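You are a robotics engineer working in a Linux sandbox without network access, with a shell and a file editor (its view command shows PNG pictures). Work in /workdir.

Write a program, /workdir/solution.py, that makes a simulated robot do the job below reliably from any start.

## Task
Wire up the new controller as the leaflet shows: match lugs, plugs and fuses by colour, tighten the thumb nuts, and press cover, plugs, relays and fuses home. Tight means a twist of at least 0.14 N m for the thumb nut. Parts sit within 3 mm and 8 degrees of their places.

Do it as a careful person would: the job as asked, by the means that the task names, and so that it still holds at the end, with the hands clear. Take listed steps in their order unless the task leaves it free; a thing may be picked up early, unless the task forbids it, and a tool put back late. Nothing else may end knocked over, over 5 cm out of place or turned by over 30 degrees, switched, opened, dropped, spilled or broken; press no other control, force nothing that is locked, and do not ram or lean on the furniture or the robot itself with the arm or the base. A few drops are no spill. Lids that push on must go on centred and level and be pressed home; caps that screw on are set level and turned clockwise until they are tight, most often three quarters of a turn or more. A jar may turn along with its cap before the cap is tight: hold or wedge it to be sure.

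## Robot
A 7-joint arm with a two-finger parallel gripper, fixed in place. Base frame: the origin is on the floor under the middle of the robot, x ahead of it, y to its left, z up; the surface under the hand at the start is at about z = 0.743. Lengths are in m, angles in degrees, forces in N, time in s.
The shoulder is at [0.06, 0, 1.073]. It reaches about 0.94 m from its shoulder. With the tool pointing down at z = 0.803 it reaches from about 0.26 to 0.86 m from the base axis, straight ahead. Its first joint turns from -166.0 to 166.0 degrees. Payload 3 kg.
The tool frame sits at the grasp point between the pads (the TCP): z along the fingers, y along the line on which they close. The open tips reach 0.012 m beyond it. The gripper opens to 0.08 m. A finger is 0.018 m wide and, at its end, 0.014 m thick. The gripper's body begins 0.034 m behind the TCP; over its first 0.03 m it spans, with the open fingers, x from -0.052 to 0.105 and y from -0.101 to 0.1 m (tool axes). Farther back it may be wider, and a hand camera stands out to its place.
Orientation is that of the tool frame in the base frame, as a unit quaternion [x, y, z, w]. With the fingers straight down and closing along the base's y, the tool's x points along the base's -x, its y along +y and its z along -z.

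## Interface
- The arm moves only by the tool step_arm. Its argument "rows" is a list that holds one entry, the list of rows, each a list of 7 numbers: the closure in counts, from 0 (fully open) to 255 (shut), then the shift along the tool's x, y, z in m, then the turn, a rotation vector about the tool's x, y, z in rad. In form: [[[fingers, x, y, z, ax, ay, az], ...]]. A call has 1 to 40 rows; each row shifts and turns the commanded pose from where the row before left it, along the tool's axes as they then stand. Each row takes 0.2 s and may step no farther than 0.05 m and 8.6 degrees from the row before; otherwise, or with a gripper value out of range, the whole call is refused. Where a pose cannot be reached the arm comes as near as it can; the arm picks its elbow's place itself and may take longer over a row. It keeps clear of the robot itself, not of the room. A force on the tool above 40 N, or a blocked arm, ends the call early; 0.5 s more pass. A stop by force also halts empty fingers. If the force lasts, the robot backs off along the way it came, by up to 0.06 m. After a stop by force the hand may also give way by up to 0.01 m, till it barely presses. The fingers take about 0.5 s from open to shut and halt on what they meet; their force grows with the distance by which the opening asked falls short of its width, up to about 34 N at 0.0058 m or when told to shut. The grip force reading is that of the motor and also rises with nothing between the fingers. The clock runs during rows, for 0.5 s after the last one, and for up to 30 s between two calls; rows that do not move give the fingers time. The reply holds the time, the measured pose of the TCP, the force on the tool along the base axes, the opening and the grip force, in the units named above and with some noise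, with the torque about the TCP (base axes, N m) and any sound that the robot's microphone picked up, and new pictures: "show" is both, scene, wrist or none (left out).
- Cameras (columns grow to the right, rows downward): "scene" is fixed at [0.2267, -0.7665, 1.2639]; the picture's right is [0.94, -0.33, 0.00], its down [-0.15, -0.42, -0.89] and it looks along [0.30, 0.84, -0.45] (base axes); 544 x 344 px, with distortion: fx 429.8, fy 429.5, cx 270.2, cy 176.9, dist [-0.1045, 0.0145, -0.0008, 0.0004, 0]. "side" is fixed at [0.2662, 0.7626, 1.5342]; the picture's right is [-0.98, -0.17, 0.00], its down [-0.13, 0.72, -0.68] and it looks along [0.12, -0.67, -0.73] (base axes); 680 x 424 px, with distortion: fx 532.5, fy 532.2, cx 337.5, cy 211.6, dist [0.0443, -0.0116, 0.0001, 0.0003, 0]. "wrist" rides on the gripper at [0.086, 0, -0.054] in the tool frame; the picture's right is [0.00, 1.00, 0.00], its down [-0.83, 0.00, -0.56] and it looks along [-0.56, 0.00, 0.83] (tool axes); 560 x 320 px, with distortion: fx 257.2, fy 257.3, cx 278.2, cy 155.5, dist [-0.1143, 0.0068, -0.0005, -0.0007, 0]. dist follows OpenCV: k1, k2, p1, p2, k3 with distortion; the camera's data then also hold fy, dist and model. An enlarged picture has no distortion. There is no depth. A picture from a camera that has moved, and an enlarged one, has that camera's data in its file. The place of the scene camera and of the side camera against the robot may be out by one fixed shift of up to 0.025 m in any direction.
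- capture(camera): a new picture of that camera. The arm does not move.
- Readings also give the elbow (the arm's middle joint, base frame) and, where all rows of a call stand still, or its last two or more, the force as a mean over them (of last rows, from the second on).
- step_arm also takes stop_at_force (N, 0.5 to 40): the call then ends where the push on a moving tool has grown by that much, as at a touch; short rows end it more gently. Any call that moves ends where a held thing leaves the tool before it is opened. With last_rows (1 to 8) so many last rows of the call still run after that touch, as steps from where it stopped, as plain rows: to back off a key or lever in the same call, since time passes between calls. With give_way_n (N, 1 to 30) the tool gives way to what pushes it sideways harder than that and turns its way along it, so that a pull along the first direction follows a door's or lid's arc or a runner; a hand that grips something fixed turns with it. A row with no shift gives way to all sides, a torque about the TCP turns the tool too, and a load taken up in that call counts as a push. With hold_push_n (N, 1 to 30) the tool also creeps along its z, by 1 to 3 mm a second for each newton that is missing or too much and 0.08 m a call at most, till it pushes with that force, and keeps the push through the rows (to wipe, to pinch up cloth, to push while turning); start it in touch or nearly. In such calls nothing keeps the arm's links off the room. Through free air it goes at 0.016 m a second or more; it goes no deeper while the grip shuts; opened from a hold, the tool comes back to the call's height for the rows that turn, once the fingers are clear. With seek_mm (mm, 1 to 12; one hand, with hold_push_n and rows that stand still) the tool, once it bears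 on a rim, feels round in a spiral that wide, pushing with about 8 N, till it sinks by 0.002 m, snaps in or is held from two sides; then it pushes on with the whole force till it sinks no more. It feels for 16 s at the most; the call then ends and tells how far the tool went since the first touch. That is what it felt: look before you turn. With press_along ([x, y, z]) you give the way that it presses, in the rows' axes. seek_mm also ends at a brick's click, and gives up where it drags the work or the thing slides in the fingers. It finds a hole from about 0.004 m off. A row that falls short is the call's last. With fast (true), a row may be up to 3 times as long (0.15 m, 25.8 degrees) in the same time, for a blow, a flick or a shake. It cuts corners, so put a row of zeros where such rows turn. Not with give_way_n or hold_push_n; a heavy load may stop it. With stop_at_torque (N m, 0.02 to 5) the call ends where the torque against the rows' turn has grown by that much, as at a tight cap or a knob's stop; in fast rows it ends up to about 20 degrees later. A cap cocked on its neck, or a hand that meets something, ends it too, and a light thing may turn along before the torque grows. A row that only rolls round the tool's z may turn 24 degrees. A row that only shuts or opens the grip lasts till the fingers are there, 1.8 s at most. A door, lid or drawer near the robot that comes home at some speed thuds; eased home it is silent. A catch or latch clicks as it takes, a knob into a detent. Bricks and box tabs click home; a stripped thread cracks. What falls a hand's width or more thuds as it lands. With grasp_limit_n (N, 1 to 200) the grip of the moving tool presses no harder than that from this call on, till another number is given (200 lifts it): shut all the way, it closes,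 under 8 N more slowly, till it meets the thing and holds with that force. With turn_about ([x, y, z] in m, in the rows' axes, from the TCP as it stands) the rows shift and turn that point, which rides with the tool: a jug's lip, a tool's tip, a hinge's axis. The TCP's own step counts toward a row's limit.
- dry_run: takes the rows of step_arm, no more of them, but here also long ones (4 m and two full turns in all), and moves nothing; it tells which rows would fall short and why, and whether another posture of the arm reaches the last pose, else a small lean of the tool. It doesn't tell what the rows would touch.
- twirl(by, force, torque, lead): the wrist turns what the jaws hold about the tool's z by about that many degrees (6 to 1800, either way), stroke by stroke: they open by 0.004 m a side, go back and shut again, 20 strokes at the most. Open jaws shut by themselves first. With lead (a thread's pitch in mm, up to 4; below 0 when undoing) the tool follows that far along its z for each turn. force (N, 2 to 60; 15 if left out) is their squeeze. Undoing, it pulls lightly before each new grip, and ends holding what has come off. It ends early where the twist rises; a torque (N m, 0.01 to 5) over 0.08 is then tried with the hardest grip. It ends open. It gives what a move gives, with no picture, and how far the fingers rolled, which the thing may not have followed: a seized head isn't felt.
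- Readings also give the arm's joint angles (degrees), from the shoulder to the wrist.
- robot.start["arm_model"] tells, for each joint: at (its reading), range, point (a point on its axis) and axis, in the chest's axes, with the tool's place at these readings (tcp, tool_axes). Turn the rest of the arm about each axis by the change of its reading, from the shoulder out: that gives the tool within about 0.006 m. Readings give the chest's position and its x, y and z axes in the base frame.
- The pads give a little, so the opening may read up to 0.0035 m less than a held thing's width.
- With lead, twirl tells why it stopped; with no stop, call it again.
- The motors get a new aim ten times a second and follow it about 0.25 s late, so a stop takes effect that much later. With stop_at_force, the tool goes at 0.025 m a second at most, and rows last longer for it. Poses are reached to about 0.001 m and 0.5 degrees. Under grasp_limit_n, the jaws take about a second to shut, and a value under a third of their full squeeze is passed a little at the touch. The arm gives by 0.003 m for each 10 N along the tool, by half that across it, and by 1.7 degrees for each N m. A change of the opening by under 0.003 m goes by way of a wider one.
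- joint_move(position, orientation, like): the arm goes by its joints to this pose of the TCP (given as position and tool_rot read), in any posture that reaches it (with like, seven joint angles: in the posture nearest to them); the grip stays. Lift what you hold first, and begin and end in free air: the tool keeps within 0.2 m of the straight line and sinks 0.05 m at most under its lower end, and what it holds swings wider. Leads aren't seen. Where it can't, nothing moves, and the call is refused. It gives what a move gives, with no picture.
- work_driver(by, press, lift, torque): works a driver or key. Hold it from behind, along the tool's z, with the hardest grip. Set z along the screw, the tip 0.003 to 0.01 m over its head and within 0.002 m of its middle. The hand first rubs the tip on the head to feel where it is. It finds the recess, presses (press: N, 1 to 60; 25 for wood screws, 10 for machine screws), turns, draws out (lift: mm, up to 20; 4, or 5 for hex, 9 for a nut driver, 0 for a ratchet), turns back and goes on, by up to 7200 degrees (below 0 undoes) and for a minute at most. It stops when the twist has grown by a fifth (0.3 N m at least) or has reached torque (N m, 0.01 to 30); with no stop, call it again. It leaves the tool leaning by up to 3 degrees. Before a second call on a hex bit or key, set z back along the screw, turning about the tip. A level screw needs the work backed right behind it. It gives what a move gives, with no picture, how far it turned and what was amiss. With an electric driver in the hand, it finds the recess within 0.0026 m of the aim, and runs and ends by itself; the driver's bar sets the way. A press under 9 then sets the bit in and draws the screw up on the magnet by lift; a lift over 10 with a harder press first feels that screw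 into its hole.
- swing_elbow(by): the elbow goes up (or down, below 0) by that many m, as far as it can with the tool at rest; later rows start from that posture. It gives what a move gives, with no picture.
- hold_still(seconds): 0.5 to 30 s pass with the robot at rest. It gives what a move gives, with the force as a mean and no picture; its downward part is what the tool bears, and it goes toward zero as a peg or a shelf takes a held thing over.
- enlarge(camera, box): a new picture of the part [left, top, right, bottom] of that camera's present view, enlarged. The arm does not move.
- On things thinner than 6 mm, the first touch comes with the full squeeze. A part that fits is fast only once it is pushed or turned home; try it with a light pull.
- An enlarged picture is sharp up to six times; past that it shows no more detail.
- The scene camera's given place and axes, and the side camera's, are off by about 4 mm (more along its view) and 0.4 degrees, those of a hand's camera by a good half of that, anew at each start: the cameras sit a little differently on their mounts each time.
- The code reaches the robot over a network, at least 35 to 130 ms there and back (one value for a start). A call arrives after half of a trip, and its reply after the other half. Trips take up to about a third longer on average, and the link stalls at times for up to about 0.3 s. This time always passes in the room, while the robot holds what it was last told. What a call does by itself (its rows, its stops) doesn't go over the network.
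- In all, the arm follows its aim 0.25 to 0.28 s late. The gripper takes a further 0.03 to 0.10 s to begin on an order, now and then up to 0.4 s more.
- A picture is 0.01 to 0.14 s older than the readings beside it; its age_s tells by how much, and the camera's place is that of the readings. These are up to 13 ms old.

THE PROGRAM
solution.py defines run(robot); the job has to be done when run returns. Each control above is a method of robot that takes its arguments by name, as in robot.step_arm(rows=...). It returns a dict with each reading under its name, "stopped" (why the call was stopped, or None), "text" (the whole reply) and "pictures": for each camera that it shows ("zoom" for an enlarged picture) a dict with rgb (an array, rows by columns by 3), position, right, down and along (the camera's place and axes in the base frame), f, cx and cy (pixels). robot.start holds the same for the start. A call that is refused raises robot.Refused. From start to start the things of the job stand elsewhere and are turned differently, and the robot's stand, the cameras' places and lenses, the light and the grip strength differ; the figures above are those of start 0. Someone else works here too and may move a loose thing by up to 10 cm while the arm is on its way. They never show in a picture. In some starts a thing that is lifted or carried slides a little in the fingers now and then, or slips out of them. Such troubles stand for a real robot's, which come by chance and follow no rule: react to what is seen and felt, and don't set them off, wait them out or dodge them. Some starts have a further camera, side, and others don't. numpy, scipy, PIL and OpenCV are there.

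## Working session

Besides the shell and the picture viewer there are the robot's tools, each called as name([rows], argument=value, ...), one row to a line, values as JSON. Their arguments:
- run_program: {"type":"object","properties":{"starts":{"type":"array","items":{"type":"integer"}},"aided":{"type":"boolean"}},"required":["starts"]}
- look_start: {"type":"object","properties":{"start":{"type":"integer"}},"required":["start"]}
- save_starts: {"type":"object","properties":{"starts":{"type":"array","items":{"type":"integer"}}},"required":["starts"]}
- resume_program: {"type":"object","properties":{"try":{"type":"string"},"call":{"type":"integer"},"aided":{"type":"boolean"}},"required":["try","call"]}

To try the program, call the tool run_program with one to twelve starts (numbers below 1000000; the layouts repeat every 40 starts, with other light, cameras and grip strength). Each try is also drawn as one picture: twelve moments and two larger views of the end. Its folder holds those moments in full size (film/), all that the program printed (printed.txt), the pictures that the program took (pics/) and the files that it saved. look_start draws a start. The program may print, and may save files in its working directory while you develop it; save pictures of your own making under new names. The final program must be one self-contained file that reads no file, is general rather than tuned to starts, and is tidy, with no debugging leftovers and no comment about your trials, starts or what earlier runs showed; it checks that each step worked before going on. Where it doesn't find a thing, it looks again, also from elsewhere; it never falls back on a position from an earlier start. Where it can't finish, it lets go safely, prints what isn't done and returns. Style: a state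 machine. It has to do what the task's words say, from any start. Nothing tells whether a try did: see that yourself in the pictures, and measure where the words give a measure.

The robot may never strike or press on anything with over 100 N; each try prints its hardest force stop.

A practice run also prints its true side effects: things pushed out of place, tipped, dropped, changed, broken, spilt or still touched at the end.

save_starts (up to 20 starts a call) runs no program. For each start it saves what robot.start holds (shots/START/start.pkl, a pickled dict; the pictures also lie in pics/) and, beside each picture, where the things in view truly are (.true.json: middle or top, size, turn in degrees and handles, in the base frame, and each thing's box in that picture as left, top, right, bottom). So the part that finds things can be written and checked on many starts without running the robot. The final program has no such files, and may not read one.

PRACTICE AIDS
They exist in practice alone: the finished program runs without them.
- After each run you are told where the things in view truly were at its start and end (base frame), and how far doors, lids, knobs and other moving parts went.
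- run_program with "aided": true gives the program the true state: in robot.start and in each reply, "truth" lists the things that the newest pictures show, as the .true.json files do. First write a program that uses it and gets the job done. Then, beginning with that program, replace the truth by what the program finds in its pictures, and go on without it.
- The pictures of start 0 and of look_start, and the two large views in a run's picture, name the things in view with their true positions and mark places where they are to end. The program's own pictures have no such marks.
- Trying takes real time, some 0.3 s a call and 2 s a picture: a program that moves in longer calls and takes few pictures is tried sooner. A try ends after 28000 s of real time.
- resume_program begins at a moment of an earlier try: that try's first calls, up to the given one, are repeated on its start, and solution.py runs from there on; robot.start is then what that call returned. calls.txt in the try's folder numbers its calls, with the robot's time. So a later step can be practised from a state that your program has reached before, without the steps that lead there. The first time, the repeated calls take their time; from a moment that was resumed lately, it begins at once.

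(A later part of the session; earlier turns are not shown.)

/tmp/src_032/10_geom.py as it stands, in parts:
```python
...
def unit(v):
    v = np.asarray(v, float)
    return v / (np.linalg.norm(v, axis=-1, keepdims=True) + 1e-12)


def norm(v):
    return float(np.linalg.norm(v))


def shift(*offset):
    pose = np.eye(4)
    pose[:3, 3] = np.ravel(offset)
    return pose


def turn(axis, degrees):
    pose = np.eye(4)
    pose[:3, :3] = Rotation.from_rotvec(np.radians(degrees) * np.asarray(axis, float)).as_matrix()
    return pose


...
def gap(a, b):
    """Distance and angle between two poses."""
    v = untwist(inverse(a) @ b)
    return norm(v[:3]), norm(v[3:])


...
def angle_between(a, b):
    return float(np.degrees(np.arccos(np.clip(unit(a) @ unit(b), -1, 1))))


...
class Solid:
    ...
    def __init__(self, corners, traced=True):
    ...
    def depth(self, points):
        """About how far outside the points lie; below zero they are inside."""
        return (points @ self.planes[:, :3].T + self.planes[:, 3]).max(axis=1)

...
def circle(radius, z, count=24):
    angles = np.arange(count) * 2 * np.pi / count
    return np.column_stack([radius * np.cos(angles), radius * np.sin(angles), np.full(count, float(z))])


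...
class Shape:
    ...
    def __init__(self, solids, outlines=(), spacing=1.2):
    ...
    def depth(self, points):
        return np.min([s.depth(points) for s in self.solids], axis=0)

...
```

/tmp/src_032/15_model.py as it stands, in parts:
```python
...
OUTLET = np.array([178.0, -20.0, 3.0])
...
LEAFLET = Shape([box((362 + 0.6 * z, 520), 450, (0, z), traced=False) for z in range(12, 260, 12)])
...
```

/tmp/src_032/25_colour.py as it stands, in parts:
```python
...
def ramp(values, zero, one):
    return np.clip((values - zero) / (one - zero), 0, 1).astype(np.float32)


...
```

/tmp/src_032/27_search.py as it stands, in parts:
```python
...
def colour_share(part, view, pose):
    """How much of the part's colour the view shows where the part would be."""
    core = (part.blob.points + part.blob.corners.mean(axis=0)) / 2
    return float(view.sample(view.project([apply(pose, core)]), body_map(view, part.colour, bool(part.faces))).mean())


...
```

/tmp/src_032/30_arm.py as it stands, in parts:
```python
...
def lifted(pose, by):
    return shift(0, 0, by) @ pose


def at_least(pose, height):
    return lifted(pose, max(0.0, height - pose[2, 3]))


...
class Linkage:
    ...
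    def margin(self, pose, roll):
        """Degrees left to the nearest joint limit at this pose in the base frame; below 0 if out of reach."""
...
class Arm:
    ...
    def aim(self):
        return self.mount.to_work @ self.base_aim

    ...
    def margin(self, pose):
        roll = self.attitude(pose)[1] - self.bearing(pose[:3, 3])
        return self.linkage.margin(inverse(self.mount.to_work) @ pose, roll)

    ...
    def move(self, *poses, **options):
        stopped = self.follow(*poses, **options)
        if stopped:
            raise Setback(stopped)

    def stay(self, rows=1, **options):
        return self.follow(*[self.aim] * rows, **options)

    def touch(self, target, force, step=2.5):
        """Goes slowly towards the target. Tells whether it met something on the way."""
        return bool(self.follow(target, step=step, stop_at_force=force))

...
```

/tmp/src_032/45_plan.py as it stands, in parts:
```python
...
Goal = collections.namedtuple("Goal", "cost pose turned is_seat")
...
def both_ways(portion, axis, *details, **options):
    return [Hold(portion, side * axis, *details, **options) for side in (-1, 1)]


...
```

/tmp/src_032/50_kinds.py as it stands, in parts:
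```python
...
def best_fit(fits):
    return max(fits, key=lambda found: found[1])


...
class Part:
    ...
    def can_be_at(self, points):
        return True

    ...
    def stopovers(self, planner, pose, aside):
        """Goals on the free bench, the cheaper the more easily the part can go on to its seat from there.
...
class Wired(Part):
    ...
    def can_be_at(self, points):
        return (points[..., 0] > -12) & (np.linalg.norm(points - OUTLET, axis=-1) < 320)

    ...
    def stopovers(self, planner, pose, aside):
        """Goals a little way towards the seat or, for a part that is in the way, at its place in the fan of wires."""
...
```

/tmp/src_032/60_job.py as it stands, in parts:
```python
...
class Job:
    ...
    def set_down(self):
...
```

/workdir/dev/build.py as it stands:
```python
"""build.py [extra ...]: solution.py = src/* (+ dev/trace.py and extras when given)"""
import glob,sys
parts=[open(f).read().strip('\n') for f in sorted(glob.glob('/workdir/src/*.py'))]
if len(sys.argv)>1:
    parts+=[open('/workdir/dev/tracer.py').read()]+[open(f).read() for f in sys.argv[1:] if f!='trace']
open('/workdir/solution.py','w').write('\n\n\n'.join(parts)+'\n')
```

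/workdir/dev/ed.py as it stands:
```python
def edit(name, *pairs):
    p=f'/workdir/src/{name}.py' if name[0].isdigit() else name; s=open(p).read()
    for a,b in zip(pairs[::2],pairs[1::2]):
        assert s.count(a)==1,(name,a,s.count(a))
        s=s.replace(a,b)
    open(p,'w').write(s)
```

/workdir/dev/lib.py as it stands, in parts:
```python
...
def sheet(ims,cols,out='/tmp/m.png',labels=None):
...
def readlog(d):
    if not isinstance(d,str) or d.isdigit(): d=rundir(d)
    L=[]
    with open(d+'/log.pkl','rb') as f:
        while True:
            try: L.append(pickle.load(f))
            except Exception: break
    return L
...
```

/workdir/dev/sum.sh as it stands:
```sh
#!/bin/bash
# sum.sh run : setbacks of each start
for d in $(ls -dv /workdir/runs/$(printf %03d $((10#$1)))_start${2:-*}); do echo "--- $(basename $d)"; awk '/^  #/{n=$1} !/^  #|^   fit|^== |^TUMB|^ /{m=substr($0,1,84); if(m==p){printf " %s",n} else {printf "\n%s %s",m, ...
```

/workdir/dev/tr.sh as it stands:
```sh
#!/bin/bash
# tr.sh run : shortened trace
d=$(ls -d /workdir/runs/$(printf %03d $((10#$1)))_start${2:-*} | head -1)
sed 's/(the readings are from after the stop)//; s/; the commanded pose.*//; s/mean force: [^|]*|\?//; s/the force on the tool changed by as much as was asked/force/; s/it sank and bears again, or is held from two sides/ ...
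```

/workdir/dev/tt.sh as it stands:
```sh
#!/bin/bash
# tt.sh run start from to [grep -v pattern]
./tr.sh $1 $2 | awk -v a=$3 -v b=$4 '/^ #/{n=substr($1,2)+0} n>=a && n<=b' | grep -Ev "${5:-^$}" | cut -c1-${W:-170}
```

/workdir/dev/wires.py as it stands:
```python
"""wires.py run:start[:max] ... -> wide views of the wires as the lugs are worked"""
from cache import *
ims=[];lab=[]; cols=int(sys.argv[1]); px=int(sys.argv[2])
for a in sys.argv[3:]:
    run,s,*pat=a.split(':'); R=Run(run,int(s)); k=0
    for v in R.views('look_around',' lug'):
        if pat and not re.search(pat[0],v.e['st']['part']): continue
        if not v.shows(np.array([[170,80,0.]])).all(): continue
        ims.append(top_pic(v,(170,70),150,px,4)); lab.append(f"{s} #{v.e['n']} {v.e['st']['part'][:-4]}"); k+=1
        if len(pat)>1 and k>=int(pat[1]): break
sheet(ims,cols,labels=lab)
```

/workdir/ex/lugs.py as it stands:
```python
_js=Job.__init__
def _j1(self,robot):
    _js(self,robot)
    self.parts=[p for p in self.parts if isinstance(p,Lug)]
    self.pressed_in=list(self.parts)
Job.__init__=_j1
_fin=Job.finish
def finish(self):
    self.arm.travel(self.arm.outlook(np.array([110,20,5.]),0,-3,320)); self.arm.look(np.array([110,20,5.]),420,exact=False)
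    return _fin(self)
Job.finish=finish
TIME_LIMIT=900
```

View /tmp/m.png

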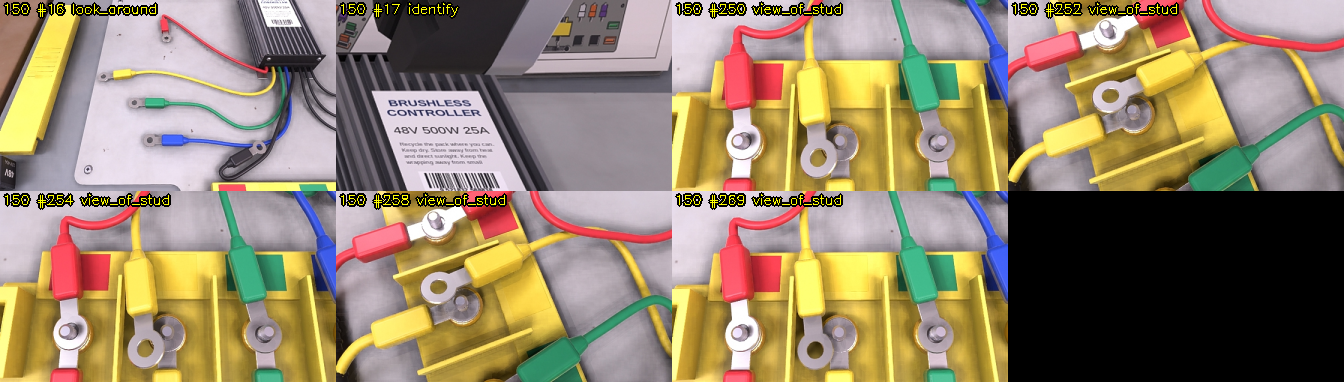

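```bash
cd /workdir/dev && ls ../runs/034_start42/ ../runs/034_start42/pics | head -20; cat > pics.py <<'EOF'
"""pics.py scale cols run:start[:from:to] ... : logged views, raw"""
from lib import *
ims=[];lab=[]
for a in sys.argv[3:]:
    r,s,n0,n1=(list(map(int,a.split(':')))+[0,99999])[:4]
    for e in readlog(f'/workdir/runs/{r:03d}_start{s}'):
        if e['kind']=='view' and n0<=e['n']<=n1:
            im=cv2.imdecode(np.frombuffer(e['png'],np.uint8),1); k=float(sys.argv[1])
            ims.append(cv2.resize(im,None,fx=k,fy=k,interpolation=cv2.INTER_AREA)); lab.append(f"{r}_{s} #{e['n']}")
sheet(ims,int(sys.argv[2]),labels=lab)
EOF
python pics.py 0.6 4 32:42:41:46 34:42
```

```text
../runs/034_start42/:
calls.txt
film
film.png
log.pkl
pics
printed.txt
solution.py
trace.txt

../runs/034_start42/pics:
061_zoom.json
061_zoom.png
063_zoom.json
063_zoom.png
067_zoom.json
067_zoom.png
072_zoom.json
072_zoom.png
075_zoom.json
```

View /tmp/m.png

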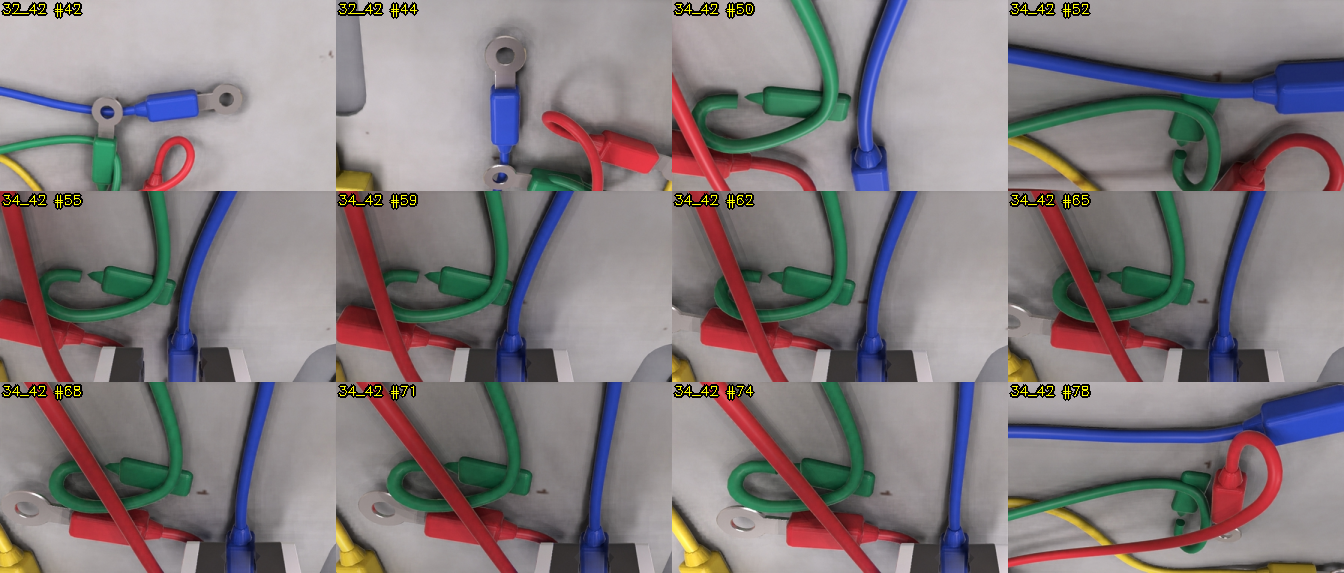

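```bash
cd /workdir/dev && grep -n 'def depth' -A8 ../src/10_geom.py | head -30; python - <<'EOF'
from ed import edit
edit('30_arm','''    def let_go(self, slack, rise=30):''','''    def grasp(self):
        """Shuts the fingers softly, so that they meet the thing without a jolt, and then ever harder."""
        for limit in (7, 16, 200):
            self.stay(opening=0, grasp_limit_n=limit)

    def let_go(self, slack, rise=30):''',
'''            if self.margin(at_least(pose, self.TRAVEL_HEIGHT)) > 3:
''','''            if LEAFLET.depth(pose[:3, 3] + circle(110, 35, 8)).min() > 0 and self.margin(at_least(pose, self.TRAVEL_HEIGHT)) > 3:
''','''"""The viewpoint within reach that is most like the one asked for."""''','''"""The viewpoint within reach, and clear of the leaflet's stand, that is most like the one asked for."""''')
edit('45_plan','''    def __init__(self, portion, axis, angles, pads, cost=0.0, final=True):''','''    def __init__(self, portion, axis, angles, pads, cost=0.0, final=True, width=None):''',
'''        self.width = float(extent @ np.abs(axis))
        self.area = extent.prod() / self.width
''','''        self.width = width or float(extent @ np.abs(axis))
        self.area = extent.prod() / (extent @ np.abs(axis))
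''','''(np.abs(hands[:, 2, 1]) < 0.2))''','''(np.abs(hands[:, 2, 1]) < self.part.most_slope))''')
edit('50_kinds','''            if quality > self.LEAST_QUALITY:
                rough, found = pose, [(pose, quality)]
''','''            rough = pose if quality > self.LEAST_QUALITY else rough
        views, found = [], [(rough, 0.0)]
''','''        views, found = [], [(rough, 0.0)]
        if not self.tumbles:''','''        if not self.tumbles:''',
'''    most_roll = 0.0
''','''    most_roll = 0.0
    most_slope = 0.2
''',
'''        return (points[..., 0] > -12) & (np.linalg.norm(points - OUTLET, axis=-1) < 320)''',
'''        return (points[..., 0] > -12) & (points[..., 0] < 335) & (np.linalg.norm(points - OUTLET, axis=-1) < 320)''',
'''quality * (quality > 0.55 and colour_share(self, view, pose) > 0.4))])''',
'''quality * is_likely)])''',
'''        return best_fit([found, (pose, quality''','''        is_likely = quality > 0.55 and colour_share(self, view, pose) > 0.5 and self.can_be_at(pose[:3, 3])
        return best_fit([found, (pose, quality''',
'''        return found[0] if found[1] > 0.45 else None''','''        return found[0] if found[1] > 0.55 else None''',
'''             *both_ways((24, 8, 10.8), Z, (0, 180)''','''             *both_ways((25.8, 11.2, 8), Y, (-15, 0, 15), [(-15, 0, 4), (-17.5, 0, 4)], final=False),
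             *both_ways(((-35, -19), 9, 4.6), Y, (-15, 0, 15), [(-27, 0, 4)], cost=6, final=False, width=4.6),
             *both_ways((24, 8, 10.8), Z, (0, 180)''',
'''    field = 125.0
''','''    most_slope = 0.7
    field = 125.0
''',
'''        """A lug on its side is tipped back or, if its twisted wire keeps rolling it, right over."""
        return self.rests + [shift(0, 0, 7.5) @ turn(X, side * (80 if self.times_moved < 2 else 100)) for side in (-1, 1)]
''','''        """A lug on its side is let go half rolled over: backwards or, if its twisted wire resists that, onwards."""
        return self.rests + [shift(0, 0, 38) @ turn(X, side * (130 if self.times_moved % 2 else 50)) for side in (-1, 1)]
''',
'''    def is_engaged(self, pose):
        return False
''','''    def stopovers(self, planner, pose, aside):
        """A lug that has slipped off its stud is only drawn back a little, out from between the barriers."""
        in_lane = [Goal(planner.DETOUR - 4, shift(12, 0, 1) @ self.seat, None, False)] * bool(gap(pose, self.seat)[0] < 20)
        return in_lane + super().stopovers(planner, pose, aside)

    def ease(self, arm, held):
        """Pulls a kinked wire just taut, which straightens it."""
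        begin, pose = arm.aim, arm.pose @ held
        outward = unit((pose[:3, 3] - OUTLET) * (1, 1, 0))
        if self.is_kinked and angle_between(pose[:3, 0], outward) < 45:
            arm.touch(shift(60 * outward + 25 * Z) @ begin, 4, step=4)
            arm.move(begin, step=10)

    def is_engaged(self, pose):
        return False
''',
'''    def refuge(self, terrain, pose):''','''    def ease(self, arm, held):
        """Makes the part easier to handle later on, before it is set down at a stopover."""

    def refuge(self, terrain, pose):''')
edit('60_job','''        arm.stay(opening=0)
        self.held, self.tries''','''        arm.grasp()
        self.held, self.tries''',
'''        arm.move(lifted(arm.aim, 10), lifted(arm.aim, 30), step=12)''','''        arm.move(lifted(arm.aim, 10), lifted(arm.aim, np.clip(part.carrying_height - arm.aim[2, 3], 15, 30)), step=12)''',
'''    def set_down(self):
''','''    def set_down(self):
        self.part.ease(self.arm, self.held)
''','''step=5, hold_push_n=7)''','''step=3, hold_push_n=7)''')
EOF
python resume.py 032_start153 'red lug' | tail -1; grep -n '== search red' ../runs/032_start153/trace.txt | head -4
```

```text
100:    def depth(self, points):
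101-        """About how far outside the points lie; below zero they are inside."""
102-        return (points @ self.planes[:, :3].T + self.planes[:, 3]).max(axis=1)
103-
104-    def hides(self, points, eye, grow=-0.05):
105-        near = points @ self.planes[:, :3].T + self.planes[:, 3] - grow
106-        rate = (eye - points) @ self.planes[:, :3].T
107-        cross = -near / np.where(np.abs(rate) < 1e-9, 1e-9, rate)
108-        enter = np.where(rate < -1e-9, cross, 0.0).max(axis=1)
--
166:    def depth(self, points):
167-        return np.min([s.depth(points) for s in self.solids], axis=0)
168-
169-    def resting(self, attitude):
170-        """The pose with the same attitude in which the shape stands on the origin."""
171-        pose = placed(attitude, 0 * Z)
172-        return shift(0, 0, -apply(pose, self.corners)[:, 2].min()) @ pose
173-
174-    def facing(self, view, pose):
call 54 search red lug
81:== search red lug (after call 54, cpu 13)
112:== search red lug (after call 72, cpu 16)
210:== search red lug (after call 133, cpu 28)
243:== search red lug (after call 152, cpu 34)
```

```bash
cd /workdir && python dev/build.py ex/_resume.py ex/lugs.py
```

```text
(no output)
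```

resume_program(try="runs/032_start153", call=54)

```text
start 153: the program ran to its end; ended at 385 s after 153 calls; force stops 1, the hardest at 40 N; side effects: none; picture: runs/035_start153/film.png
truly, at the start (base frame, m): red power lug middle [0.353, 0.55, 0.749], turned -160.0 degrees; yellow power lug middle [0.328, 0.648, 0.748], turned -48.0 degrees; green power lug middle [0.303, 0.557, 0.748], turned -46.0 degrees; blue power lug middle [0.286, 0.525, 0.748], turned -44.0 degrees; black power lug middle [0.284, 0.481, 0.748], turned -46.0 degrees; thumb nut middle [0.036, 0.541, 0.75], turned 49.0 degrees; thumb nut middle [0.098, 0.483, 0.75], turned -145.0 degrees; thumb nut middle [0.076, 0.447, 0.75], turned 161.0 degrees; thumb nut middle [0.162, 0.406, 0.75], turned -35.0 degrees; thumb nut middle [0.111, 0.403, 0.75], turned 51.0 degrees; terminal cover middle [0.237, 0.68, 0.752], turned 43.0 degrees; white throttle plug middle [0.6, 0.251, 0.749], turned 39.0 degrees; orange hall plug middle [0.623, 0.299, 0.749], turned 49.0 degrees; purple brake plug middle [0.669, 0.335, 0.749], turned 48.0 degrees; power relay middle [0.077, 0.593, 0.76], turned -91.0 degrees; power relay middle [0.146, 0.518, 0.765], turned -45.0 degrees
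truly, at the end (base frame, m): red power lug middle [0.288, 0.411, 0.761], turned 56.0 degrees; yellow power lug middle [0.316, 0.383, 0.761], turned 62.0 degrees; green power lug middle [0.348, 0.35, 0.761], turned 50.0 degrees; blue power lug middle [0.377, 0.32, 0.762], turned 49.0 degrees; black power lug middle [0.409, 0.289, 0.763], turned 41.0 degrees; thumb nut middle [0.036, 0.541, 0.75], turned 49.0 degrees; thumb nut middle [0.098, 0.483, 0.75], turned -145.0 degrees; thumb nut middle [0.076, 0.447, 0.75], turned 161.0 degrees; thumb nut middle [0.162, 0.406, 0.75], turned -35.0 degrees; thumb nut middle [0.111, 0.403, 0.75], turned 51.0 degrees; terminal cover middle [0.237, 0.68, 0.752], turned 43.0 degrees; white throttle plug middle [0.607, 0.246, 0.749], turned 26.0 degrees; orange hall plug middle [0.63, 0.298, 0.749], turned 30.0 degrees; purple brake plug middle [0.669, 0.335, 0.749], turned 48.0 degrees; power relay middle [0.077, 0.593, 0.76], turned -91.0 degrees; power relay middle [0.146, 0.518, 0.765], turned -45.0 degrees
```

```bash
cd /workdir/dev; ./sum.sh 35 | head; grep -h 'route\|ease' ../runs/035_start153/trace.txt | cut -c1-130; python wires.py 4 330 '35:153:red:8'
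```

```text
--- 035_start153
red lug: the fingers meet something beside it #73
green lug: the red lug is in the way #80
The controller is wired up. #207
   route cost 21.7 w11/22 y4 l6 m59 -> [279. 164.   5.] y61 l0 m42 coil 206
   route cost 17.2 w15/19 y-23 l6 m55 -> [279. 164.   6.] y61 l0 m35 coil 203
  #99 t179 touch<ease p[309.3 220.1  51.6] y61 l0 d[0. 0. 0.] F[-1.4 -2.3 -0.7] w14.0/42 stopped in row 13: the force on the tool 
  #100 t181 ease<set_down p[291.5 187.   37.9] y61 l0 d[-0.2 -0.2  0.9] F[ 0.  -0.1 -0.1] w14.0/42 
   route cost 8.0 w11/21 y86 l11 m59 -> seat y180 l10 m32 coil 94
   route cost 7.6 w11/20 y88 l10 m46 -> seat y180 l10 m33 coil 92
   route cost 19.1 w11/30 y35 l-14 m32 -> [228. 147.   6.] y180 l0 m45 coil 115
   route cost 9.6 w11/23 y-17 l3 m48 -> seat y0 l0 m49 coil 18
```

View /tmp/m.png

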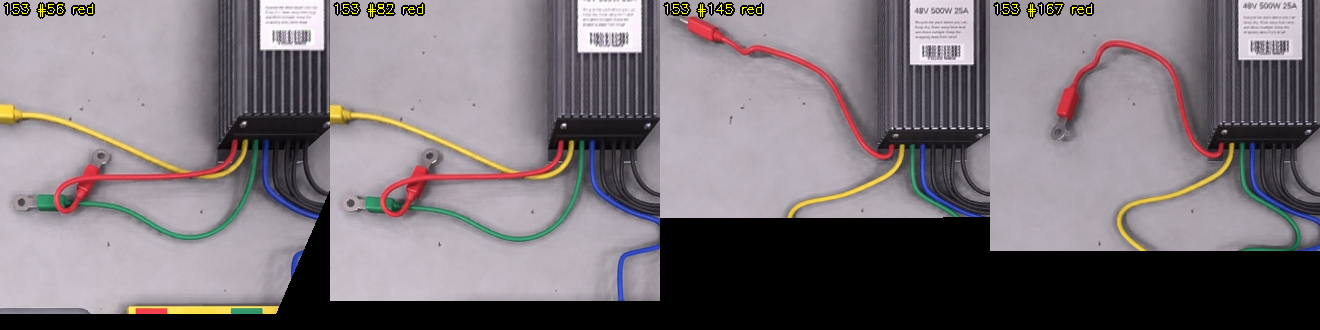

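```bash
cd /workdir/dev && W=150 ./tt.sh 35 153 60 98 'view|fit any|settle|let_go|travel' | head -30; grep -h 'passed its limit' ../runs/035_start153/trace.txt | cut -c1-150
```

```text
 #61 t124 touch<reach_down p[141. 142.4 26.3] y4 l6 d[0. 0. 0.] F[-0.1 -0.1 3.2] w22.1/0 stop 6: force
 #62 t125 reach_down<pick_up p[140.3 142.4 26.3] y4 l6 d[-0.7 0. -0.6] F[0.6 -0.3 3.2] w22.1/0 
 #63 t126 reach_down<pick_up p[139.6 142.2 30.9] y4 l6 d[-1.3 -0.2 -1.4] F[0.9 -0.8 -0.1] w22.1/0 
 #66 t129 touch<reach_down p[140.3 144.2 26. ] y4 l6 d[0. 0. 0.] F[-0.8 -0.4 2.3] w21.9/0 stop 6: force
 #67 t130 reach_down<pick_up p[139. 144.3 26.7] y4 l6 d[-1.3 0.1 0.1] F[1. 0.1 2. ] w21.9/0 
 #68 t131 reach_down<pick_up p[138.8 144.1 31.1] y4 l6 d[-1.5 -0.1 -1.2] F[-0.1 0.4 0.3] w22.1/0 
 #72 t135 touch<reach_down p[140.4 140.7 25.7] y5 l6 d[0. 0. 0.] F[0.1 -0.8 3.1] w22.1/0 stop 6: force
 #73 t136 reach_down<pick_up p[139.2 141.1 26.3] y4 l6 d[-1.2 0.4 -0. ] F[1.1 -0.4 1.5] w22.1/0 
red lug: the fingers meet something beside it
== recover red lug (after call 73, cpu 3)
== search green lug (after call 77, cpu 3)
 fit lying_pose q0.67 at[132.5 172.7 5.7] x[0.07 1. -0.01] z[0.05 0. 1. ]
 fit lying_pose q0.69 at[132.6 172.8 5.4] moved[-0.1 -0.1 0.1 0.5 6.2 -0.4]
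 fit lying_pose q0.69 at[132.6 172.8 5.4] x[0.07 1. -0.01] z[0.04 0. 1. ]
green lug: the red lug is in the way
== search red lug (after call 80, cpu 5)
 fit lying_pose q0.71 at[153.4 139.5 5.5] x[0.92 -0.39 -0.09] z[0.13 0.06 0.99]
== plan red lug (after call 87, cpu 9)
 route cost 17.2 w15/19 y-23 l6 m55 -> [279. 164. 6.] y61 l0 m35 coil 203
== approach red lug (after call 87, cpu 9)
 fit approach q0.73 at[152.6 138.7 7. ] moved[0.2 0. -0.3 -0.4 0.4 0.1]
 fit approach q0.73 at[152.4 138.6 7.1] moved[-0.2 -0.1 0.2 -2.5 0.8 0.5]
== pick_up red lug (after call 89, cpu 9)
 #92 t163 touch<reach_down p[177.2 127.9 13.9] y-23 l6 d[-0.7 -0.2 0. ] F[-0.1 0.4 0.3] w20.0/0 
 #93 t164 grasp<pick_up p[177.4 127.8 13.9] y-23 l6 d[-0.5 -0.2 0. ] F[-0.3 0.1 0.1] w14.8/8 
 #94 t164 grasp<pick_up p[177.4 127.8 13.9] y-23 l6 d[-0.5 -0.2 0. ] F[-0. -0.1 0.3] w14.8/13 
 #95 t165 grasp<pick_up p[177.4 127.8 13.9] y-23 l6 d[-0.5 -0.2 0. ] F[-0.1 0. 0. ] w14.0/42 
 #96 t166 pick_up p[176.9 127.7 43.6] y-23 l6 d[-1. -0.3 -0.3] F[0.9 0.1 -0.9] w14.0/42 
 fit pose_in_hand q0.74 at[277.9 163. 26. ] x[0.51 0.86 0.05] z[-0.06 -0.02 1. ]
== set_down red lug (after call 98, cpu 10)
  #186 t366 press<seek p[36.8 84.7 25.2] y1 l0 d[0. 0. 0.] F[ 0.6 -0.5  4. ] w11.2/43 mean force: [0.77, 0.09, 4.0] | the tool went since the first to
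```

```bash
cd /workdir/dev && python - <<'EOF'
from ed import edit
edit('50_kinds','''        return 12 * np.max(ramp(local[..., 0], 14, 11) * ramp(local[..., 1], 15, 10), axis=1, initial=0)''',
'''        return np.max(ramp(local[..., 0], 14, 11) * np.interp(local[..., 1], (10, 15, 22, 26), (12, 4, 4, 0)), axis=1, initial=0)''')
EOF
cd .. && python dev/build.py trace && rm -rf /tmp/src_036 && cp -r src /tmp/src_036
```

```text
(no output)
```

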